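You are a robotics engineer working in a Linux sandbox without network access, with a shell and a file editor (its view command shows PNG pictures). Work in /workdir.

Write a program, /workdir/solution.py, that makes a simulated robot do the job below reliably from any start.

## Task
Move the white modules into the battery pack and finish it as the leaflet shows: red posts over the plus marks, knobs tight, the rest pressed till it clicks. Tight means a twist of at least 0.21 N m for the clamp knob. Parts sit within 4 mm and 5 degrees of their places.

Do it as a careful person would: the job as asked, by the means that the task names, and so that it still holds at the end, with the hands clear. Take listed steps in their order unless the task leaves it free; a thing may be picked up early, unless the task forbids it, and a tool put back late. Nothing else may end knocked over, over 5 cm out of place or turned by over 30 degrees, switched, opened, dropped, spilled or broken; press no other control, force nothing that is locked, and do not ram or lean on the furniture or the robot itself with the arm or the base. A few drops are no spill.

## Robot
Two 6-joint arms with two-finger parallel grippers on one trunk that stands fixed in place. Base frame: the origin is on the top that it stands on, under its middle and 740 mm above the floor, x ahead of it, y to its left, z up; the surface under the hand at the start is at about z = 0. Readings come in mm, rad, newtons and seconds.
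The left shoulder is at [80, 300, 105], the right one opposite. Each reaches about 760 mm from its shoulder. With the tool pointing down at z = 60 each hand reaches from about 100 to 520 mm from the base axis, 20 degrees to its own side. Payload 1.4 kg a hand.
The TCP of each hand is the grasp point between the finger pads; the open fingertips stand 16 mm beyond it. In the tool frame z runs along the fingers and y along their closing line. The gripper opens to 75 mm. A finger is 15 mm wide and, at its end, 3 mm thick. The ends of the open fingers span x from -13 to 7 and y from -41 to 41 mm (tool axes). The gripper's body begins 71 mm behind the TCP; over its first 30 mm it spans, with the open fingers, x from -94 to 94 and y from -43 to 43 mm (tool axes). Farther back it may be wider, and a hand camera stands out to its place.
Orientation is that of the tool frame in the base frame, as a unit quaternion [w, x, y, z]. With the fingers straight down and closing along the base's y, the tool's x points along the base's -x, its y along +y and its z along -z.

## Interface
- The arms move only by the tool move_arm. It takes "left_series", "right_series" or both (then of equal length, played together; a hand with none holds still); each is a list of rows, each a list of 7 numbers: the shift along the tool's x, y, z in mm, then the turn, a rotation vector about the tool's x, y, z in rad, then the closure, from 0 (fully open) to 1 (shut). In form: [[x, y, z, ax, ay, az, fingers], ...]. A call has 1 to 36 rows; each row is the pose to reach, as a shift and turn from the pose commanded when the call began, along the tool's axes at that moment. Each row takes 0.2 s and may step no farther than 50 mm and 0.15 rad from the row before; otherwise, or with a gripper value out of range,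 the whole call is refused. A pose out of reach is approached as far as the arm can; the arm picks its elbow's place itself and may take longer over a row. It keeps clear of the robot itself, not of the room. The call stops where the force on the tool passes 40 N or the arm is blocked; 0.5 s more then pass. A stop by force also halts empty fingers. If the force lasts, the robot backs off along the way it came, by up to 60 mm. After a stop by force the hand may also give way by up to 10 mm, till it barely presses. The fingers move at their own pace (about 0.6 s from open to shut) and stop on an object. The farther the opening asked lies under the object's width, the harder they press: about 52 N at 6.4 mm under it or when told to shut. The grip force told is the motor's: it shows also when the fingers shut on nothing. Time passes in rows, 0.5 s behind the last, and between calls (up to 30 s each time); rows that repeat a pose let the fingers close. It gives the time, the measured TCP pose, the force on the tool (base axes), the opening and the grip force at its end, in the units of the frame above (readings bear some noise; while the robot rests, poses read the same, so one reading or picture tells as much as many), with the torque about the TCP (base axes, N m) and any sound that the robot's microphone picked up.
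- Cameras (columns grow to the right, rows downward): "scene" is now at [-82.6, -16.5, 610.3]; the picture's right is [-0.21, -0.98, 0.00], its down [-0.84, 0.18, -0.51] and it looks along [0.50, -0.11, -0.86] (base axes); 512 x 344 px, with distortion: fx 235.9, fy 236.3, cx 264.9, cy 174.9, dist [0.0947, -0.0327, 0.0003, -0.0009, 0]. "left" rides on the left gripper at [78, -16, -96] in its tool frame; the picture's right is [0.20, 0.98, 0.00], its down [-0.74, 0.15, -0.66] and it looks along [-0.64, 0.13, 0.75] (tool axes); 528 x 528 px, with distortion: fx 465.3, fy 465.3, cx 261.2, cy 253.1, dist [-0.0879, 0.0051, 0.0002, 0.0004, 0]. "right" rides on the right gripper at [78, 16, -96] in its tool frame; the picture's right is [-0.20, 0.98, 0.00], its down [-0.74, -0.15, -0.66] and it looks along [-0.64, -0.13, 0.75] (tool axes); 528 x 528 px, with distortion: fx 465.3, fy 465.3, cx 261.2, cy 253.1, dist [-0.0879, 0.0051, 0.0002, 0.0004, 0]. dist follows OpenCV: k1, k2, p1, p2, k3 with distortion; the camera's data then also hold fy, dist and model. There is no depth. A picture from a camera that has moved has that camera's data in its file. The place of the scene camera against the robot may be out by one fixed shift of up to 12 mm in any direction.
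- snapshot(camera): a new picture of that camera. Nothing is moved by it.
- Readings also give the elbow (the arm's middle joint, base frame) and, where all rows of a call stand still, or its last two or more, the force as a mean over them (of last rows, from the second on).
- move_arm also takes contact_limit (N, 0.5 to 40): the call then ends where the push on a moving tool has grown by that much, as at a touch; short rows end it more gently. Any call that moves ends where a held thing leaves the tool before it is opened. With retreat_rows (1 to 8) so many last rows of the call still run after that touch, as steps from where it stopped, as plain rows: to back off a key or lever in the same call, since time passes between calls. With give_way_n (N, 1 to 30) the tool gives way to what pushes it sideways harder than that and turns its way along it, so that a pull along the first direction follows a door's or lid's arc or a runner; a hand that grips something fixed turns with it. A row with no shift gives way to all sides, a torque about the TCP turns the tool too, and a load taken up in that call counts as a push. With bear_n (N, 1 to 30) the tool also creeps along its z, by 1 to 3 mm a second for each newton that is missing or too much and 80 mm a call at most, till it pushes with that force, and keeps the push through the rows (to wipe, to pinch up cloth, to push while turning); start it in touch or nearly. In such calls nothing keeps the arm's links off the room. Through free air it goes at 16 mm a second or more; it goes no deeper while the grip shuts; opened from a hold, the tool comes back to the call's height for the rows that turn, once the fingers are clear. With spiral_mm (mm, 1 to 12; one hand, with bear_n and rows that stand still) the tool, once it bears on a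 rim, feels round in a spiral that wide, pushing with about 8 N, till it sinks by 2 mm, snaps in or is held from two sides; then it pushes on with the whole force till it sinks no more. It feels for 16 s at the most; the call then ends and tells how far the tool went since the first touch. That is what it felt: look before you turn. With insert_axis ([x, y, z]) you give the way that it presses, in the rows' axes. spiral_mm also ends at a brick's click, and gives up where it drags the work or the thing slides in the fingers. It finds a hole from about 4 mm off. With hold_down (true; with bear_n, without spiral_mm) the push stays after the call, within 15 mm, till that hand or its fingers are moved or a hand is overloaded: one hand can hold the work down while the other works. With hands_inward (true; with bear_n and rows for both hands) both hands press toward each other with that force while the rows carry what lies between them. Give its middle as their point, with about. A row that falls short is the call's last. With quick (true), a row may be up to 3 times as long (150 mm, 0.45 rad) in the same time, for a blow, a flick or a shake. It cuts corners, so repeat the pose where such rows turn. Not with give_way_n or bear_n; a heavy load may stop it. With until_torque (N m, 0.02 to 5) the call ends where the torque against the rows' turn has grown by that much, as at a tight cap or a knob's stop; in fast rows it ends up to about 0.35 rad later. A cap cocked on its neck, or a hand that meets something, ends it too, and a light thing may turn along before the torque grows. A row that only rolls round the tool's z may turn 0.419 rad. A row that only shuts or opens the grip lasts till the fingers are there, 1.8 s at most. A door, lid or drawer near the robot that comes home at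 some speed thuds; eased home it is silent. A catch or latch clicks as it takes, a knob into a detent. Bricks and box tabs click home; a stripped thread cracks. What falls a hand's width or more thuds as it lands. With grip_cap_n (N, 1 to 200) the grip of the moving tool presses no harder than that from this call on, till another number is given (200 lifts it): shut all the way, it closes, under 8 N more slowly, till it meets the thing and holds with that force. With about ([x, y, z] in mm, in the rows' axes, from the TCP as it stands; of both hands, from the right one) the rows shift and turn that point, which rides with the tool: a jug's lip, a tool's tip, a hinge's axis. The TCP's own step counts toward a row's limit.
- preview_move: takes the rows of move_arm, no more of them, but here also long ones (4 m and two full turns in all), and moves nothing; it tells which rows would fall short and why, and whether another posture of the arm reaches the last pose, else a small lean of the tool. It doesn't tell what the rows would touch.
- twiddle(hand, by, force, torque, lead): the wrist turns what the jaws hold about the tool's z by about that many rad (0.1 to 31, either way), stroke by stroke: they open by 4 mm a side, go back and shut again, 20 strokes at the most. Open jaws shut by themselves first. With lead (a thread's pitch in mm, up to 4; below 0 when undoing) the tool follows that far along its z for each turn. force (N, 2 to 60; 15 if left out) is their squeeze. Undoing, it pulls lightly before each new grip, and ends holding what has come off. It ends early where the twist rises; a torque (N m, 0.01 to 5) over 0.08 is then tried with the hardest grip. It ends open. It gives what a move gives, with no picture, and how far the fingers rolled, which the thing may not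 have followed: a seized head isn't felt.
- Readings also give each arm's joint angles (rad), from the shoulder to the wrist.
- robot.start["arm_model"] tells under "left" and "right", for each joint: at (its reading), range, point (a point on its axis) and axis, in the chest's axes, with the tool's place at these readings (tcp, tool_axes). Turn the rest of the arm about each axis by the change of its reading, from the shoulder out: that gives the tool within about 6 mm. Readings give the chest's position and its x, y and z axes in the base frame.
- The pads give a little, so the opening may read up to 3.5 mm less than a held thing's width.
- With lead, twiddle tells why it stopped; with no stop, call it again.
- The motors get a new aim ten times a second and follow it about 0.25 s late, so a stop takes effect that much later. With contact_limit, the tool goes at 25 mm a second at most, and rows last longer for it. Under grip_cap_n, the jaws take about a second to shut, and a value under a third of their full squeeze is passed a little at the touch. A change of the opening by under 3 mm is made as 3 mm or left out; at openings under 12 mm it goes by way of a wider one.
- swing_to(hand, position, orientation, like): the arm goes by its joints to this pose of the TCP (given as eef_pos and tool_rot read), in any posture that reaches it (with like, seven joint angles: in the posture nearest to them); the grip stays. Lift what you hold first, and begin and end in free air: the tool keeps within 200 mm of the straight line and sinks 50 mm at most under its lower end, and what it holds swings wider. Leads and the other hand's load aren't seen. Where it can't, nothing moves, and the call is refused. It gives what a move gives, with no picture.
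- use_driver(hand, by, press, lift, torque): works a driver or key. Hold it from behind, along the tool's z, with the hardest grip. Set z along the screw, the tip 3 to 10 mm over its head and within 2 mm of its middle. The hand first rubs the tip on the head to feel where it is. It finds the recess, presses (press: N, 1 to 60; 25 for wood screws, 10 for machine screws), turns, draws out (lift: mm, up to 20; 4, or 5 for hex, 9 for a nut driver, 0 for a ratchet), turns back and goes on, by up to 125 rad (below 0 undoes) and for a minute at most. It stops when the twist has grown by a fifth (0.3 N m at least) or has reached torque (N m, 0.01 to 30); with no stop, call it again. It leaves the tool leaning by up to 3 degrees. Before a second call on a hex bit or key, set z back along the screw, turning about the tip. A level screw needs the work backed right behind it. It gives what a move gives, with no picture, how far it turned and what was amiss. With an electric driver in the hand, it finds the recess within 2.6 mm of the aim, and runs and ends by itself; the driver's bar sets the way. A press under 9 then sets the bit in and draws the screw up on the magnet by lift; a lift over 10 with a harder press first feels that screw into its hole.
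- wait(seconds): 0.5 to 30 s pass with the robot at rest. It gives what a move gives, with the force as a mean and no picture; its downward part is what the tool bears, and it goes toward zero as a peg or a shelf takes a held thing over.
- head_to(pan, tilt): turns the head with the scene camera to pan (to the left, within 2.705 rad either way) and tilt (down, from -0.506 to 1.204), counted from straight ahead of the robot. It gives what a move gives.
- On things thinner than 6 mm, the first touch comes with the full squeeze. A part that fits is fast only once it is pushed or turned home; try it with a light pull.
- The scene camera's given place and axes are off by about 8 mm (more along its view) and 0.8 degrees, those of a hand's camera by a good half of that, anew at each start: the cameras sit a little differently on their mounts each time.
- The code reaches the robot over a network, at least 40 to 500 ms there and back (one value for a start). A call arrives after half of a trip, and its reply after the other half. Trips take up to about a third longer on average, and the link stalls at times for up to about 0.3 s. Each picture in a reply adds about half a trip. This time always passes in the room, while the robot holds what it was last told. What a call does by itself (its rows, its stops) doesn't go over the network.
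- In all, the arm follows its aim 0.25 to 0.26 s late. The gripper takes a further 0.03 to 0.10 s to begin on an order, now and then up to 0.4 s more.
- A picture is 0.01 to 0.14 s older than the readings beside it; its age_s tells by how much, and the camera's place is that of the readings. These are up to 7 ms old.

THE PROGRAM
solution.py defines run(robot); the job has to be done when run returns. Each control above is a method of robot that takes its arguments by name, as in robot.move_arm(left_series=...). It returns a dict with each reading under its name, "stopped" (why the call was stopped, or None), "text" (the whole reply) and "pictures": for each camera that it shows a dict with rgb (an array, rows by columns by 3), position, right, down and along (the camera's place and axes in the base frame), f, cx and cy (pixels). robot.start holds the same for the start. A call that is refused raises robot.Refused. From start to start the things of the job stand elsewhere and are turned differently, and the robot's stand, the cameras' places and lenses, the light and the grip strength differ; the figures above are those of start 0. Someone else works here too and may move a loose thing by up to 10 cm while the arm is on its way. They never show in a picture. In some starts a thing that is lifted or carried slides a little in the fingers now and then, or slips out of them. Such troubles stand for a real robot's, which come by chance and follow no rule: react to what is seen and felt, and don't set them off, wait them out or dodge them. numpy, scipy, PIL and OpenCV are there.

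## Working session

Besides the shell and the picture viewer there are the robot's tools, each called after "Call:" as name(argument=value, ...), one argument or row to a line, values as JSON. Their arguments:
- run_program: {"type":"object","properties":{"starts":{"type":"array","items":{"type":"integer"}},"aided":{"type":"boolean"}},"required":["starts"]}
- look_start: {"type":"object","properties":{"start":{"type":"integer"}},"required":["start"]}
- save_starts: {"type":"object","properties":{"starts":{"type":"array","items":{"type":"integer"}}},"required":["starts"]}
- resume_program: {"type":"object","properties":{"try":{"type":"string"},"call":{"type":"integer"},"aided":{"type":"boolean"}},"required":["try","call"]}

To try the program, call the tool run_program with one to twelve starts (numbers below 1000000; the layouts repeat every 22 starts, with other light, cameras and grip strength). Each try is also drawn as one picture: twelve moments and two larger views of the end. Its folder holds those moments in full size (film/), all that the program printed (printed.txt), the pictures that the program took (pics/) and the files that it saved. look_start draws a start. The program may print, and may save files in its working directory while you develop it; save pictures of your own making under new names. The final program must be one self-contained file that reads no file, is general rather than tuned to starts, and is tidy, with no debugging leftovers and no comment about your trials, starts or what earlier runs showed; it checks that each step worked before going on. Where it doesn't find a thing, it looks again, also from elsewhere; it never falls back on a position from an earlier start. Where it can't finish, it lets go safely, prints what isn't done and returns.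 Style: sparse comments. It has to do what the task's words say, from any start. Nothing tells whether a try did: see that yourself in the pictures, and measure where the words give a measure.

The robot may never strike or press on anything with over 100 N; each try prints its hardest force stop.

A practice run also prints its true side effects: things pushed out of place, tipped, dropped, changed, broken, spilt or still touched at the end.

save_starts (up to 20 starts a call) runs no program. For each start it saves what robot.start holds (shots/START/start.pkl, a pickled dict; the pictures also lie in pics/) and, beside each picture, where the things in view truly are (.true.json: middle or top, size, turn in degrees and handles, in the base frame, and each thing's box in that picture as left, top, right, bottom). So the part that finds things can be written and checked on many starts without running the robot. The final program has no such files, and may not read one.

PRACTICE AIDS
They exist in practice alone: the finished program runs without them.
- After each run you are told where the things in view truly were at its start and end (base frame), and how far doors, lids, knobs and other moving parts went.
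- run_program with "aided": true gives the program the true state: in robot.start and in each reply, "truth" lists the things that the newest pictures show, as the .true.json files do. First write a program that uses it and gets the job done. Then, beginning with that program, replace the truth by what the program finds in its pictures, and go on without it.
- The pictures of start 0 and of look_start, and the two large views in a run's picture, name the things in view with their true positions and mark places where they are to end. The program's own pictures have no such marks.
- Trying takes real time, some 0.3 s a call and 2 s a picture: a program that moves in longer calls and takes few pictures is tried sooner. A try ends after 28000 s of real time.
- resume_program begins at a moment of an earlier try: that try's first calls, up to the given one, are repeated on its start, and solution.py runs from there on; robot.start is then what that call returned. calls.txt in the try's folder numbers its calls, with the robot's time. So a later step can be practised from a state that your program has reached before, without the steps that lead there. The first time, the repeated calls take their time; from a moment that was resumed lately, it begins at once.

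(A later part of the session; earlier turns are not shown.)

```bash
cd /workdir && cat src/h_plan.py
```

```text
# Planning: room for the arm, paths, and the grasps and stopovers that bring a part to its place.

ROOMY, HEADROOM, LEAST_MARGIN = 15.0, 88.0, 0.04
READY = np.array([0.0, -0.35, 1.55, 1.25, 0.0, 0.0])


class Stop:
    """A place for a part; mouth is the height over it at which the part meets the rim of what takes it."""

    def __init__(self, where, turn=0.0, mouth=0.0, base=None, seat=None, cost=0.0):
        self.where, self.turn, self.mouth, self.base, self.seat, self.cost = where, turn, mouth, base, seat, cost

    def pose(self, rise=0.0):
        return shifted(self.where() @ flat(0, 0, self.turn), (0, 0, rise))


def berth(hand, q, gaps):
    """How far hand and wrist, at these readings, stay outside the room that the robot keeps clear about itself."""
    frames, column = chain(hand, q), arm_foot(hand) * (1, -1, 1)
    tools, shoulder = frames[-1], frames[1]
    fingers = np.vstack([FINGER_BALLS * (1, s, 1, 1) for s in BOTH])
    balls = np.vstack([fingers, HAND_BALLS * (1, SIDE[hand], 1, 1)])
    P = np.einsum("nij,kj->nki", tools[:, :3, :3], balls[:, :3]) + tools[:, None, :3, 3]
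    P[:, :4] += np.sign(fingers[:, 1:2]) * (np.reshape(gaps, (-1, 1)) / 2 * tools[:, :3, 1])[:, None]
    least = np.min([np.linalg.norm(F[:, :2, 3] - column[:2], axis=1) for F in frames[3:5]], axis=0) - PARKED_RADIUS - WRIST_RADIUS
    for points, rods in ((P, FIXED_RODS + [(column + 80 * Z, column + 370 * Z, PARKED_RADIUS)]),
                         ((P - shoulder[:, None, :3, 3]) @ shoulder[:, :3, :3], SHOULDER_RODS)):
        for a, b, radius in rods:
            along = np.subtract(b, a)
            off = points - a - np.clip((points - a) @ along / (along @ along), 0, 1)[..., None] * along
            least = np.minimum(least, (np.linalg.norm(off, axis=-1) - balls[:, 3]).min(1) - radius)
    return least


def turns_of(kind):
    return np.arange(0, 2 * math.pi - 0.01, kind.period if kind.period > 1 else math.pi / 6)


class Planner:
    def __init__(self, world, ground):
        self.world, self.ground = world, ground
        self.failures = []

    def margin(self, hand, T):
        return self.world.rough_joints(hand, T)[1]

    def easiest(self, hand, tools):
        """The first of these poses that is well within reach and clear of the robot, or else the best of them."""
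        q, margins = self.world.rough_joints(hand, np.array(tools))
        return tools[np.minimum(np.minimum(margins / 0.12, (berth(hand, q, self.world.arms[hand].gap) - 4) / 12), 1).argmax()]

    def obstacles(self, hand=None, without=None):
        found = [(t.shape, t.T) for t in self.world.things if not t.hand and t is not without] + [(TRUNK, np.eye(4))]
        for other in HANDS if hand else ():
            if other != hand:
                arm = self.world.arms[other]
                frames = self.world.links(other, arm.q)
                found += [(LINKS[0], frames[0])] + list(zip(BERTHS, frames))[1:]
                found += [(arm.held.shape, self.world.where(arm.held))] if arm.held else []
        return found

    @staticmethod
    def room_for(shape, T, obstacles, most=ROOMY):
        return min([most] + [gap_between(shape, T, other, at, most) for other, at in obstacles])

    @staticmethod
    def hand_parts(T, gap, held):
        return [(fingers_shape(round(gap)), T, 0), (CASING, T, 2)] + ([(held.shape, T @ held.T, 0)] if held else [])

    def lowest(self, T, gap, held):
        return min(apply(at, shape.hull)[:, 2].min() - extra for shape, at, extra in self.hand_parts(T, gap, held))

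    def room(self, hand, T, gap, obstacles, held=None, most=ROOMY):
        """The least distance of arm, hand and load from the table and the obstacles; the bulkier parts need more."""
        q = self.world.rough_joints(hand, T)[0]
        frames = self.world.links(hand, q)
        least = min(most, self.lowest(T, gap, held), berth(hand, q[None], gap)[0] - 3)
        for shape, at, extra in self.hand_parts(T, gap, held):
            least = self.room_for(shape, at, obstacles, least + extra) - extra
        if held:
            least = self.room_for(held.shape, T @ held.T, list(zip(LINKS, frames))[:2], least)
        for shape, at in list(zip(LINKS, frames))[2:]:
            least = min(least, apply(at, shape.hull)[:, 2].min() - 8, self.room_for(shape, at, obstacles, least + 8) - 8)
        return least

    def opening(self, hand, T, width, obstacles):
        """The gap to open to at a grasp, and the room that is then left on the fingers' tighter side."""
        best = (-np.inf, FULL_GAP)
        for gap in np.minimum(width + np.array([20, 14, 10, 7]), FULL_GAP):
            if (gap - width) / 2 > best[0]:
                best = max(best, (min(self.room(hand, T, gap, obstacles, most=8), (gap - width) / 2), float(gap)))
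        return best[::-1]

    def clear_rise(self, thing, T):
        obstacles = self.obstacles(without=thing)
        rises = (h for h in range(20, 120, 8) if self.room_for(thing.shape, shifted(T, (0, 0, h)), obstacles) > 7)
        return next(rises, 120)

    def raised(self, hand, q, height):
        """A posture with the tool at that height: straight up as far as that goes, then by the shoulder."""
        T = fk(hand, q)
        for z in np.arange(T[2, 3] + 10, height + 5, 10):
            higher, margin = ik(hand, shifted(T, (0, 0, z - T[2, 3])))
            if margin < 0.08:
                break
            q = higher
        while fk(hand, q)[2, 3] < height - 6 and q[1] > -1.2:
            q = q - (0, 0.02, 0, 0, 0, 0)
        return q

    def detours(self, hand, start, goal):
        """Postures to go by, the plainest first."""
        low = max(fk(hand, q)[2, 3] for q in (start, goal))
        yield []
        ups = [[self.raised(hand, q, low + h) for q in (start, goal)] for h in (0, 25, 55, 90, 140, 200)]
        yield from ups
        tucked = [np.concatenate([q[:1], READY[1:5], q[5:]]) for q in (start, goal)]
        yield from ([up[0], *tucked, up[1]] for up in ups[2:5:2])
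        yield tucked
        rng = self.world.rng
        for _ in range(150):
            ends = [((start, goal), *ups)[k][side] for side, k in enumerate(rng.integers(0, 4, 2))]
            between = np.clip(ends + rng.normal(size=(2, 6)) * (0.5, 0.3, 0.4, 0.4, 0.3, 0.6), Q_LOW + 0.45, Q_HIGH - 0.1)
            yield [ends[0], *between[rng.random(2) < 0.65], ends[1]]

    def path(self, hand, goal):
        """Rows of joint readings from where the arm is to the readings goal, high enough for what may have been moved."""
        arm, obstacles = self.world.arms[hand], self.obstacles(hand)

        def survey(q):
            T = self.world.arm_pose(hand, q, arm.way)
            return self.room(hand, T, arm.gap, obstacles, arm.held), self.lowest(T, arm.gap, arm.held), T[:3, 3]

        rooms, heights, ends = map(np.array, zip(survey(arm.q), survey(goal)))
        best = (np.inf, None)
        for count, between in enumerate(self.detours(hand, arm.q, goal)):
            rows, lack = rows_through(hand, [arm.q, *between, goal]), 0.0
            for q in rows[:-1]:
                room, height, at = survey(q)
                far = np.linalg.norm(ends - at, axis=1)
                lack = max(lack, min(ROOMY - 1, *(rooms - 2 + 0.2 * far)) - room, 0.2 * (min(HEADROOM, *(heights - 6 + 0.6 * far)) - height))
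                lack = lack if room > min(7, *(rooms - 2 + 0.05 * far)) else np.inf
                if lack >= best[0]:
                    break
            best = min(best, (lack, rows), key=lambda option: option[0])
            if best[0] <= 0.3 * max(count - 8, 0):
                return best[1]
        raise NoWay(f"no free way for the {hand} arm")

    def spots(self, thing, most):
        """Free places on the table, the roomiest first."""
        size = np.sort(thing.shape.high - thing.shape.low)[1] / 2
        room = self.ground.room(self.obstacles(without=thing))
        cells = self.ground.points
        usable = (room > size + 14) & (cells[..., 0] > 70) & (cells[..., 0] < 540) & (np.abs(cells[..., 1]) < 560)
        merit = np.where(usable, np.minimum(room - size, 70) - 0.12 * np.abs(cells[..., 1]), -np.inf)
        found = []
        while len(found) < most and np.isfinite(merit.max()):
            found.append(cells[np.unravel_index(merit.argmax(), merit.shape)])
            merit[np.linalg.norm(cells - found[-1], axis=-1) < 65] = -np.inf
        return found

    def table_stops(self, thing):
        """Places on the table, with the part lying as it is laid out or, less safely, standing on its foot or otherwise."""
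        rests = thing.kind.rests
        ways = [(rests[0], 0.0)] + [(rests[-1], 2.5)] * (thing.kind in (MONITOR, PLUG)) + [(T, 2.0) for T in thing.kind.falls * thing.fallen]
        return [Stop(lambda T=flat(*spot[:2], yaw) @ rest: T, cost=cost) for spot in self.spots(thing, 32 if len(ways) < 3 else 16) for rest, cost in ways
                for yaw in np.arange(12) * math.pi / 6]

    def costs(self, tools, grasps, rises, margins):
        """For each pose of a part, hand and grasp: how awkward it is, by the arm's limits, the tool's lean and what has failed."""
        lean = np.arccos(np.clip(-tools[..., 2, 2], -1, 1))
        lowest = np.minimum((tools[..., 2, :3] @ CASING.hull.T).min(-1) - 3, (tools[..., 2, :3] @ fingers_shape(40).hull.T).min(-1))
        base = np.where((lean < 1.12) & (lowest + tools[..., 2, 3] > 0.5), 1.5 * lean ** 2 + [g.cost for g in grasps], np.inf)
        above = tools.copy()
        above[..., 2, 3] += np.array(rises)[:, None]
        gaps, costs = np.broadcast_to([g.span + 10 for g in grasps], lean.shape), []
        for hand in HANDS:
            q, margin = self.world.rough_joints(hand, tools)
            margin = np.minimum(margin, self.margin(hand, above) + 0.02)
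            cost = np.where(margin > margins, base + 30 * np.maximum(0.3 - margin, 0) ** 2 + 60 * np.maximum(0.085 - margin, 0), np.inf)
            near = np.isfinite(cost) & (tools[..., 0, 3] < 380)
            if near.any():
                clear = berth(hand, q[near], gaps[near])
                cost[near] += np.where(clear > 4, np.maximum(22 - clear, 0) ** 2 / 90, np.inf)
            for T in (T for by, T in self.failures if by == hand):
                turn = np.arccos(np.clip((np.sum(tools[..., :3, :3] * T[:3, :3], axis=(-1, -2)) - 1) / 2, -1, 1))
                cost += 2.5 * np.exp(-turn / 0.3 - np.sum((tools[..., :3, 3] - T[:3, 3]) ** 2, axis=-1) / 50 ** 2)
            costs.append(cost)
        return np.stack(costs, 1)

    def possible(self, thing, grasps):
        """Yields hand and grasp wherever there is reach and room to take a part as it lies, the handiest first."""
        tools = np.array([thing.T @ g.entry for g in grasps]).reshape(1, -1, 4, 4)
        cost, obstacles = self.costs(tools, grasps, [12], LEAST_MARGIN)[0], self.obstacles(without=thing)
        for k in np.argsort(cost, axis=None)[:min(np.isfinite(cost).sum(), 400)]:
            hand, grasp = HANDS[k // len(grasps)], grasps[k % len(grasps)]
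            if self.opening(hand, thing.T @ grasp.entry, grasp.span, obstacles)[1] > 0.8:
                yield hand, grasp

    def makeshifts(self, thing, most=30):
        """Grasps off the middle or askew by which a part that lies badly can be taken at all."""
        grasps = [Grasp(g.T, g.width, g.cost + 1 + (skew / 0.2) ** 2, skew, thing.T[2, :3])
                  for g in thing.kind.grasps + thing.kind.makeshifts + thing.kind.rightings * thing.fallen for skew in fan(0.42, 0.14)]
        return [grasp for _, grasp in itertools.islice(self.possible(thing, grasps), most)]

    def drag(self, thing):
        """Hand, grasp and shift by which a part that is out of reach can be drawn nearer, by its far edge or a handle."""
        if min(np.linalg.norm(thing.T[:3, 3] - arm_foot(hand)) for hand in HANDS) < 400:
            return None
        up, obstacles = thing.T[2, :3], self.obstacles(without=thing)
        grasps = [Grasp(shifted(g.T, -up * abs(tilt) * g.width / 7), g.width, g.cost + (tilt / 0.25) ** 2, tilt, np.cross(g.T[:3, 1], up), 12)
                  for g in thing.kind.makeshifts if g.T[:3, 2] @ up < -0.75 for tilt in fan(0.6, 0.1)] + thing.kind.handles
        spare = min(10, self.room_for(thing.shape, thing.T, obstacles))
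        for hand, grasp in self.possible(thing, grasps):
            T, inward = thing.T @ grasp.entry, unit((arm_foot(hand) - thing.T[:3, 3]) * (1, 1, 0))
            shifts = [np.zeros(3)]
            for turn in (0, 0.4, -0.4, 0.8, -0.8):
                for shift in np.arange(10, 121, 10)[:, None] * (rz(turn) @ inward):
                    if (self.room_for(thing.shape, shifted(thing.T, shift), obstacles) < spare
                            or self.margin(hand, shifted(T, shift)) < LEAST_MARGIN
                            or self.room(hand, shifted(T, shift), grasp.span + 7, obstacles) < 0.8):
                        break
                    shifts.append(shift)
            shift = max(shifts, key=inward.dot)
            if shift @ inward > 25:
                return hand, grasp, shift
        return None

    def route(self, thing, goals, stopovers=()):
        """The cheapest way to one of the goals: its cost, and hand, grasp and stop of its first leg; None if there is none."""
        best = self.search(thing, goals, [])
        if best is None or best[0] > 4:
            stopovers = list(stopovers) + self.table_stops(thing)
            best = self.search(thing, goals, stopovers)
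            if not thing.hand and (best is None or best[0] > 6):
                best = self.search(thing, goals, stopovers, self.makeshifts(thing)) or best
        return best

    def search(self, thing, goals, stopovers, makeshifts=()):
        grasps = thing.kind.grasps + thing.kind.rightings * thing.fallen
        plain, ends = len(grasps), slice(1, 1 + len(goals))
        grasps += [Grasp(inv(thing.T), thing.width)] if thing.hand else makeshifts
        stops = [None] + goals + stopovers
        poses = [self.world.where(thing)] + [stop.pose() for stop in stops[1:]]
        tools = np.array(poses)[:, None] @ np.array([g.T for g in grasps])
        tools[0] = poses[0] @ np.array([g.entry for g in grasps])
        rises = [12] + [self.clear_rise(thing, goals[0].pose())] * len(goals) + [25 + stop.mouth for stop in stopovers]
        margins = np.full(tools.shape[:2], 0.085)
        margins[0] = margins[:, plain:] = LEAST_MARGIN
        puts = self.costs(tools, grasps, rises, margins)
        if thing.kind is KNOB:
            for k, hand in enumerate(HANDS):
                puts[ends, k] += 25 * (1 + tools[ends, :, 2, 2]).clip(0) ** 0.5 + (ik(hand, tools[ends])[0][..., 5] + 1.6).clip(0)
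        picks = puts.copy()
        picks[1:, :, plain:] = np.inf
        puts[1:] += np.array([stop.cost for stop in stops[1:]])[:, None, None]
        if thing.hand:
            puts[ends, :, -1] += 5 * thing.setbacks ** 2
            picks[0] = np.inf
            picks[0, HANDS.index(thing.hand), -1] = 0
        else:
            puts[[bool(stop and stop.base) for stop in stops], :, plain:] = np.inf
        picks, puts = picks.reshape(len(stops), -1), puts.reshape(len(stops), -1)
        obstacles, checked = self.obstacles(without=thing), {(0, picks[0].argmin())} if thing.hand else set()
        for _ in range(900):
            total, legs = cheapest(picks, puts, len(goals))
            if not np.isfinite(total):
                return None
            touched = {(node, label) for start, label, stop in legs for node in (start, stop)}
            if checked.issuperset(touched):
                _, label, stop = legs[0]
                return total, HANDS[label // len(grasps)], grasps[label % len(grasps)], stops[stop]
            for node, label in touched - checked:
                checked.add((node, label))
                hand, k = HANDS[label // len(grasps)], label % len(grasps)
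                room = self.opening(hand, tools[node, k], grasps[k].width if node else grasps[k].span, obstacles)[1]
                more = 0.15 * max(6 - room, 0) if room > (-0.5 if thing.hand and k == plain else 0.8) else np.inf
                if node > len(goals) and not stops[node].base:
                    more += 2 * (room < 3)
                    if self.room_for(thing.shape, poses[node], obstacles) < 12:
                        puts[node] = np.inf
                picks[node, label] += more
                puts[node, label] += more
        return None

    def view_pose(self, hand, target, distance, aside=0.0):
        """A free pose of the tool from which its camera sees a point, from about that far and that far round."""
        other = next(name for name in HANDS if name != hand)
        screens = [(TRUNK, np.eye(4)), (CASING, self.world.tool(other))] + list(zip(LINKS, chain(other, self.world.arms[other].q)))
        arm, mount, obstacles = self.world.arms[hand], self.world.mount(hand), self.obstacles(hand)
        bearing = math.atan2(*(target - arm_foot(hand))[1::-1])
        eye, sight = mount[:3, 3], mount[:3, :3] @ unit((0, -0.2, 1))
        grid = np.meshgrid(fan(3.0, 0.3), fan(0.75, 0.15), fan(0.6, 0.3), (0.7, 0.85, 1, 1.2, 1.5))
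        turn, lean, tilt, farther = (values.ravel() for values in grid)
        tools = np.tile(np.eye(4), (len(turn), 1, 1))
        tools[:, :3, :3] = Rotation.from_euler("ZYX", np.column_stack([bearing + turn, math.pi - lean, tilt])).as_matrix()
        tools[:, :3, 3] = target - np.einsum("nij,nj->ni", tools[:, :3, :3], eye + sight * distance * farther[:, None])
        q, margins = self.world.rough_joints(hand, tools)
        costs = np.abs(turn - aside) + 1.5 * np.abs(lean + 0.3) + 3 * np.abs(farther - 1) + 2 * np.abs(tilt)
        usable = np.flatnonzero((margins > 0.1) & (q[:, 0] * SIDE[hand] > -1.75) & (tools[:, 2, 3] > HEADROOM + 30))
        for k in usable[np.argsort(costs[usable])][:300]:
            line = np.linspace(apply(tools[k], eye), target, 20)[:-1]
            own = list(zip(LINKS, chain(hand, q[k])))[:2]
            if all(shape.distance(apply(inv(at), line), 15) > 8 for shape, at in screens + own) and \
                    self.room(hand, tools[k], arm.gap, obstacles, arm.held, 30) > 25:
                return tools[k]
        return None


def cheapest(picks, puts, goals, stopover=3.0):
    """The cheapest chain of at most four legs from node 0 to one of the next nodes: its cost and (start, label, stop) of each."""
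    labels = np.arange(picks.shape[1])
    to = puts[1:1 + goals].argmin(0) + 1
    values, steps = [puts[to, labels]], [(to, None)]
    for _ in range(3 * (len(picks) > 1 + goals)):
        onward = picks + values[-1]
        onward[:1 + goals] = np.inf
        through = puts + onward.min(1)[:, None] + stopover
        to = through.argmin(0)
        values.append(through[to, labels])
        steps.append((to, onward.argmin(1)))
    totals = picks[0] + np.array(values)
    depth, label = np.unravel_index(totals.argmin(), totals.shape)
    legs, start = [], 0
    for to, following in steps[depth::-1]:
        legs.append((start, label, to[label]))
        start, label = to[label], None if following is None else following[to[label]]
    return float(totals.min()), legs


def rows_through(hand, postures):
    """Joint readings, row by row, along straight lines between postures, slowing down at each."""
    rows = []
    for a, b in zip(postures, postures[1:]):
        poses = [fk(hand, a + s * (b - a)) for s in np.linspace(0, 1, 6)]
        length = sum(max(np.linalg.norm(B[:3, 3] - A[:3, 3]) / 36, angle_between(A, B) / 0.11) for A, B in zip(poses, poses[1:]))
        count = math.ceil(length) + 3
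        speed = np.minimum(np.minimum(np.arange(count) + 1, count - np.arange(count) - 0.5), 3)
        rows += [a + s * (b - a) for s in np.cumsum(speed) / speed.sum()] if length > 0.01 else []
    return rows or [postures[-1]]
```

```bash
cd /workdir && cat src/i_cell.py src/j_job.py
```

```text
# Both arms and the cameras together: getting about, and finding what is on the table.

PARKED = np.array([1.35, -0.05, 1.0, 1.3, 0.0, 0.0])


class Cell:
    def __init__(self, robot):
        self.robot, self.world = robot, World()
        self.arms = {hand: Arm(robot, self.world, hand) for hand in HANDS}
        self.arms["left"].other, self.arms["right"].other = self.arms["right"], self.arms["left"]
        self.eyes = Eyes(robot, self.world)
        self.planner = Planner(self.world, self.eyes.ground)
        self.parked, self.started, self.surveyed = set(), False, False

    @property
    def chassis(self):
        return self.world.all(CHASSIS)[0]

    def go(self, hand, q):
        self.arms[hand].follow(self.planner.path(hand, q))

    def park(self, hand):
        if hand not in self.parked:
            self.go(hand, PARKED * (SIDE[hand], 1, 1, 1, 1, 1))
            self.parked.add(hand)

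    def take_up(self, hand):
        """Makes a hand the working one, with the other out of its way."""
        self.park(self.arms[hand].other.hand)
        self.parked.discard(hand)
        return self.arms[hand]

    def travel(self, hand, T):
        self.go(hand, self.take_up(hand).joints_for(T))

    def nearer_hand(self, point):
        return "left" if point[1] > 0 else "right"

    def bring_camera(self, point, distance=330.0, aside=0.0, hands=HANDS):
        """Sets a hand's camera where it sees a point; gives that hand, or None where there is no such view."""
        for hand in sorted(hands, key=lambda hand: hand != self.nearer_hand(point)):
            if np.linalg.norm(point - arm_foot(hand)) < 900:
                self.take_up(hand)
                T = self.planner.view_pose(hand, point, distance, aside)
                with contextlib.suppress(NoWay):
                    if T is not None:
                        self.travel(hand, T)
                        return hand
        return None

    def look_at(self, point, distance=330.0, aside=0.0, hands=HANDS):
        hand = self.bring_camera(point, distance, aside, hands)
        return self.eyes.look(hand) if hand else []

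    def scan(self, pans=(0.0, 0.6, -0.6), tilt=1.0):
        for hand in HANDS:
            self.park(hand)
        fitted = []
        for pan in pans:
            self.robot.head_to(pan=pan, tilt=tilt)
            fitted += self.eyes.look("scene")
        return fitted

    def lift_clear(self):
        """Raises both hands from where they start, straight up."""
        for hand, arm in self.arms.items():
            if hand not in self.parked:
                arm.follow(rows_through(hand, [arm.posture.q, self.planner.raised(hand, arm.posture.q, 240)]))

    def calibrate(self, hand):
        middle = apply(self.chassis.T, (0, -24, 10))
        toward = unit((arm_foot(hand) - middle) * (1, 1, 0)) * max(np.linalg.norm(arm_foot(hand) - middle) - 520, 0)
        for distance, aside in ((400, 0), (300, 0.9), (300, -0.9)):
            self.look_at(middle + toward, distance, aside, [hand])

    def search(self, kinds, patient=True, looks=30):
        """Follows up leads and looks over the table that nothing accounts for, till none of these kinds is missing."""
        eyes, ground = self.eyes, self.eyes.ground
        fresh = np.min([np.linalg.norm(ground.points - arm_foot(hand), axis=-1) for hand in HANDS], axis=0) < 740
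        for leaflet in self.world.all(LEAFLET):
            x, y, _ = np.moveaxis(apply(inv(leaflet.T), ground.points), -1, 0)
            fresh &= (np.abs(x) > 235 + 0.4 * y) | (y < -15)
        lost = [eyes.last_seen.pop(kind) for kind in kinds if kind in eyes.last_seen]
        for count in range(looks if patient else 6 * len(lost)):
            wanted = set(kinds) & set(eyes.missing())
            if not wanted:
                break
            if count == 12:
                eyes.lost |= wanted
                self.scan()
            eyes.leads = [(kind, T, score) for kind, T, score in eyes.leads if eyes.lacks(kind) and eyes.is_vacant(kind, T)]
            leads = [3 * score * ground.near(apply(T, kind.shape.middle), 25) for kind, T, score in eyes.leads if kind in wanted]
            worth = np.max([0.6 * ground.unexplained(self.planner.obstacles()) + 0.01 * ground.outline] + leads, axis=0)
            worth = worth + sum(1.5 * ground.near(point, 130) * ground.outline for point in lost)
            place = ground.points[np.unravel_index((worth * fresh).argmax(), worth.shape)]
            fresh = fresh * (1 - 0.75 * ground.near(place, 80))
            self.look_at(place, 330, (0, 0.8, -0.8)[count % 3])
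            dbg('search', [k.name for k in wanted], place) #dbg

    def regain(self, things):
        """Looks for things that may have been moved together, ever farther from where they were."""
        hands = [hand for hand, arm in self.world.arms.items() if not arm.held]
        for shift in (3, 12, 45):
            self.world.shake(things, shift)
            pan = math.atan2(things[0].T[1, 3], things[0].T[0, 3] + 80)
            if things[0] in self.scan([pan]) + self.look_at(things[0].T[:3, 3], hands=hands):
                return
        raise Missing(f"the {things[0]} is not where it was")

    def survey(self):
        for hand in HANDS if not self.started else ():
            self.world.fit(hand, self.eyes.view_of(hand, self.robot.start["pictures"][hand]), None, least=0.45)
        self.started = True
        self.lift_clear()
        self.scan()
        if not self.world.all(CHASSIS):
            self.scan((0.3, -0.3), 0.85)
            self.search([CHASSIS])
        if not self.world.all(CHASSIS):
            raise Missing("the chassis was not found")
        for hand in HANDS:
            self.calibrate(hand)
        for hand in HANDS:
            self.park(hand)
        self.eyes.drop_guesses()
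        self.scan()
        dbg('leaflet', [t.T[:3, 3] for t in self.world.all(LEAFLET)]) #dbg
        self.search(KINDS, looks=12)
        self.surveyed = True


# Picking a part up and setting it down.

SLIDES = (spread((0.3, 0.1, 0.3), (0.2, 0.6, 0.2)), spread((4, 0.5, 4), (1, 6, 1)), spread((8, 1, 8), (2, 20, 2)))
SEATED = spread((0.4, 0.4, 0.3), (0.3, 0.3, 0.3))
TRIES = ((0, 0), (0, 0), (0, 0), (2, 0), (-2, 0), (0, 0), (0, 2), (0, -2), (4, 0), (-4, 0))
FINGERTIPS = np.array([(0, -20, 10), (0, 20, 10)])


def key_points(kind):
    """Points on a part's foot that have to meet their places."""
    reach = {FRAME: (STUD, 0), LINK: (BAY / 2, 0), MODULE: (25, 58), SPACER: (0, 47), MONITOR: (20, 0), PLUG: (15, 0)}.get(kind, (0, 0))
    return np.array([(s * reach[0], s * reach[1], 0) for s in BOTH])


def heading(T):
    return yaw_of(T @ pose(R=ry(math.pi)))


def top_of(thing):
    return apply(thing.T, thing.shape.hull)[:, 2].max()


class Handler(Cell):
    def __init__(self, robot):
        super().__init__(robot)
        self.attempt = None

    @property
    def held(self):
        return next((thing for thing in self.world.things if thing.hand), None)

    def backed_off(self, hand, T, rise):
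        """A pose that much higher, backed along the tool as far as the arm's reach allows."""
        back = -T[:3, 2] / max(-T[2, 2], 0.7)
        return self.planner.easiest(hand, [shifted(T, rise * (s * back + (1 - s) * Z)) for s in (1, 0.5, 0, 1.5)])

    def lift(self, hand, rise):
        arm = self.arms[hand]
        if self.planner.margin(hand, shifted(arm.tool, (0, 0, rise))) > 0.02:
            arm.move(shifted(arm.tool, (0, 0, rise)), 10, touching=True)
        else:
            arm.follow(rows_through(hand, [arm.posture.q, self.planner.raised(hand, arm.posture.q, arm.reading[2, 3] + rise + 6)]),
                       touching=True)

    def sees(self, hand, thing, view):
        """Whether a thing shows about where it is thought to be; it may have tipped or not have gone all the way in."""
        self.eyes.look(hand, view)
        doubt = spread((4, 4, 2), (6, 6, 4) if thing.kind in (MONITOR, PLUG) or thing.fallen else (1.5, 1.5, 4))
        was = thing.T #dbg
        seen = thing in self.world.things and \
            self.world.best_fit(hand, view, thing, (0 * doubt, doubt), -thing.T[:3, :3] @ thing.shape.middle)
        if not seen or self.world.last_merit < 0.4 or angle_between(was, thing.T) > 3 * DEG or np.linalg.norm((was - thing.T)[:3, 3]) > 2.5: dbg('sees', seen, seen and '%.2f' % self.world.last_merit, mmdeg(difference(thing.T, was))) #dbg
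        return seen

    def see_target(self, hand, thing, sd, surely=True):
        self.world.loosen(thing.at, sd)
        view = self.eyes.take(hand)
        if not self.sees(hand, thing, view) and (surely or thing not in self.world.things or self.eyes.shown(hand, view, thing)[0] > 0.4):
            self.eyes.lose(thing)
            raise Trouble(f"the {thing} is not where it was")

    def see_load(self, thing, others=()):
        """Fits the held thing, which may have slid, and the things that it is to meet; gives those of them that fit."""
        hand, helper = thing.hand, self.arms[thing.hand].other.hand
        if not self.arms[hand].holds(thing.width):
            raise Slip(f"the {thing} has slipped")
        view = self.eyes.take(hand)
        was = thing.T #dbg
        seen = self.world.best_fit(hand, view, thing, SLIDES, thing.T[:3, 3])
        if self.world.last_merit < 0.4 or np.linalg.norm(apply(thing.T, thing.shape.middle) - apply(was, thing.shape.middle)) > 2.5 or angle_between(was, thing.T) > 3 * DEG: dbg('load %.2f' % self.world.last_merit, mmdeg(difference(thing.T, was))) #dbg
        fitted = self.eyes.track(hand, view, others)
        if helper not in self.parked:
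            was = inv(self.chassis.T) @ self.world.where(thing) #dbg
            view = self.eyes.take(helper)
            self.eyes.track(helper, view, others)
            seen |= self.world.best_fit(helper, view, thing, (SLIDES[0] * (not seen), *SLIDES[1:]), thing.T[:3, 3])
            dbg('helper %.2f' % self.world.last_merit, mmdeg(difference(inv(self.chassis.T) @ self.world.where(thing), was))) #dbg
        thing.unseen = 0 if seen else thing.unseen + 1
        return fitted

    def bring_helper(self, thing):
        """Sets the other hand's camera where it sees the held thing from another side."""
        helper = self.arms[thing.hand].other.hand
        points = apply(self.world.where(thing), key_points(thing.kind))
        target = min(points, key=lambda point: np.linalg.norm(point - arm_foot(helper)))
        across = math.atan2(*self.world.tool(thing.hand)[1::-1, 1]) - math.atan2(*(target - arm_foot(helper))[1::-1])
        T = self.planner.view_pose(helper, target, 230, wrap(across, math.pi))
        if T is not None:
            self.parked.discard(helper)
            with contextlib.suppress(NoWay):
                self.go(helper, self.arms[helper].joints_for(T))

    def take_hold(self, thing, hand, grasp):
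        arm = self.take_up(hand)

        def tool_at(rise=0.0):
            return self.backed_off(hand, thing.T @ grasp.entry, rise)

        self.attempt = (hand, tool_at())
        gap = self.planner.opening(hand, tool_at(), grasp.span, self.planner.obstacles(without=thing))[0]
        dbg('pick', thing, hand, 'lean %.0f gap %.0f' % (math.acos(-tool_at()[2, 2]) / DEG, gap), thing.T[:3, 3], '' if grasp in thing.kind.grasps else 'MAKESHIFT %s %.0f' % (apply(grasp.T, (0, 0, 10)), angle_between(grasp.T, grasp.entry) / DEG)) #dbg
        depth = top_of(thing) - apply(tool_at(), (0, 0, 16))[2]
        arm.closure = 1 - gap / FULL_GAP
        self.travel(hand, tool_at(depth + 35))
        self.see_target(hand, thing, spread((2, 2, 0), (0, 0, 2)), surely=False)
        arm.move(tool_at(depth + 6))
        self.see_target(hand, thing, spread((0.5, 0.5, 0), (0, 0, 0.5)))
        arm.settle(tool_at(depth + 6), FINGERTIPS, 0.3 * (gap - grasp.span), 3)
        arm.move(tool_at(), 10)
        self.eyes.track(hand, self.eyes.take(hand), [thing])
        if arm.miss(tool_at(), FINGERTIPS) > 7 or not arm.settle(tool_at(), FINGERTIPS, 1.3, 3) < 4:
            raise Trouble(f"the fingers do not get round the {thing}")
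        off = mmdeg(difference(inv(tool_at()) @ arm.tool, np.eye(4))) #dbg
        arm.grip(0)
        dbg('at grasp', off, 'gap', arm.posture.gap, grasp.width) #dbg

    def draw_nearer(self, thing, hand, grasp, shift):
        arm = self.arms[hand]
        self.take_hold(thing, hand, grasp)
        before = arm.tool
        arm.move(shifted(before, shift), 8, touching=True)
        arm.grip(min(grasp.span + 14, FULL_GAP))
        thing.T = shifted(thing.T, (arm.tool - before)[:3, 3] * (1, 1, 0))
        arm.move(shifted(arm.tool, 55 * -arm.tool[:3, 2]), 10, touching=True)
        self.see_target(hand, thing, spread((12, 12, 0), (0, 0, 12)))

    def pick(self, thing, hand, grasp):
        arm, world, rise = self.arms[hand], self.world, self.planner.clear_rise(thing, thing.T)
        self.take_hold(thing, hand, grasp)
        if not arm.holds(grasp.width):
            world.loosen(thing.at, spread((4, 4, 0), (0, 0, 6)))
            raise Trouble(f"the {thing} was missed")
        world.attach(thing, hand, grasp)
        if grasp not in thing.kind.grasps:
            world.loosen(thing.at, spread((2, 0.5, 2), (3, 4, 3)), thing.T[:3, 3])
            thing.setbacks, rise = 1, rise + 15
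        self.lift(hand, rise)
        self.see_load(thing)

    def height_over(self, thing, stop):
        return apply(inv(stop.pose()) @ self.world.where(thing), key_points(thing.kind))[:, 2].max()

    def enter(self, thing, stop, has_entered):
        """Lowers the held thing onto a stop, looking and aiming anew till it has gone in."""
        hand, world = thing.hand, self.world
        arm = self.take_up(hand)
        beside = [stop.base] + [t for t in world.things if stop.seat and t.kind.mass and not t.loose] if stop.base else []

        def tool_at(rise):
            return stop.pose(rise) @ inv(thing.T)

        def hover():
            self.travel(hand, tool_at(self.planner.clear_rise(thing, stop.pose()) + 8))
            return self.see_load(thing, beside)

        def off(): #dbg
            return mmdeg(difference(inv(stop.pose()) @ world.where(thing), np.eye(4))) #dbg
        dbg('put', thing, stop.seat and stop.seat.local[:3, 3], 'lean %.0f' % (math.acos(-tool_at(0)[2, 2]) / DEG), stop.pose()[:3, 3]) #dbg
        self.attempt = (hand, tool_at(0))
        world.shake(beside, 0.7)
        if not hover() and beside:
            dbg('BASE NOT SEEN') #dbg
            self.regain(beside)
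            hover()
        arm.push_at = apply(thing.T, thing.shape.middle)
        for attempt, (ahead, aside) in enumerate(TRIES):
            if self.planner.margin(hand, tool_at(0)) < 0.01 or self.planner.opening(hand, tool_at(0), thing.width, self.planner.obstacles())[1] < -2:
                raise Trouble(f"the {thing} has shifted in the fingers")
            aim = rz(heading(arm.tool)) @ (ahead, aside, 0) * (0.7 if thing.kind is FRAME else 1)
            arm.move(shifted(tool_at(stop.mouth + 5), aim), 10)
            if attempt == (0 if thing.kind is FRAME or stop.cost or thing.kind is PLUG and stop.base or thing.unseen else 1):
                self.bring_helper(thing)
            self.see_load(thing, beside)
            if stop.base and thing.unseen > 2:
                raise Trouble(f"the {thing} does not hang as it should")
            if stop.base:
                arm.settle(shifted(tool_at(stop.mouth + 3), aim), apply(thing.T, key_points(thing.kind)), 0.8)
            over = off() #dbg
            arm.sounds.clear()
            arm.move(shifted(tool_at(-1), aim), 6, push=3)
            dbg('over', over, 'down', off(), arm.sounds) #dbg
            if has_entered():
                return
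        raise Trouble(f"the {thing} does not go in")

    def put(self, thing, stop):
        self.enter(thing, stop, lambda: not stop.base or self.height_over(thing, stop) < min(stop.mouth - 3, 8))
        self.let_go(thing, stop)
        if thing.unseen:
            self.eyes.lose(thing)

    def let_go(self, thing, stop):
        hand, world = thing.hand, self.world
        arm = self.take_up(hand)
        gap = self.planner.opening(hand, arm.tool, thing.width, self.planner.obstacles())[0]
        if stop.seat:
            world.detach(thing, stop.pose(), SEATED, world.place(stop.base))
            thing.loose = False
        elif stop.base:
            world.detach(thing, stop.pose(), 2 * SEATED, world.place(stop.base))
        else:
            off = difference(world.where(thing), stop.pose()) * (1, 1, 0, 0, 0, 1)
            world.detach(thing, nudged(stop.pose(), off), spread((2, 2, 0.3), (0.5, 0.5, 2)), world.place(thing))
        arm.relax()
        arm.grip(gap)
        arm.move(self.backed_off(hand, arm.tool, top_of(thing) - apply(arm.tool, (0, 0, 16))[2] + 25), 10)

    def recover(self):
        """After a mishap: finds out what the hands still hold, and lifts them clear."""
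        for hand, arm in self.arms.items():
            thing = arm.posture.held
            if hand in self.parked:
                continue
            if thing and not arm.holds(thing.width):
                self.world.detach(thing, self.world.where(thing), SEATED, None)
                self.eyes.lose(thing)
            with contextlib.suppress(Trouble):
                if arm.push:
                    arm.relax()
                if arm.closure == 1 and not arm.posture.held:
                    arm.grip(arm.posture.gap + 12)
                load = arm.posture.held
                lowest = apply(self.world.where(load), load.shape.hull)[:, 2].min() if load else arm.tool[2, 3] - 16
                if lowest < 115:
                    self.lift(hand, 125 - lowest)
```

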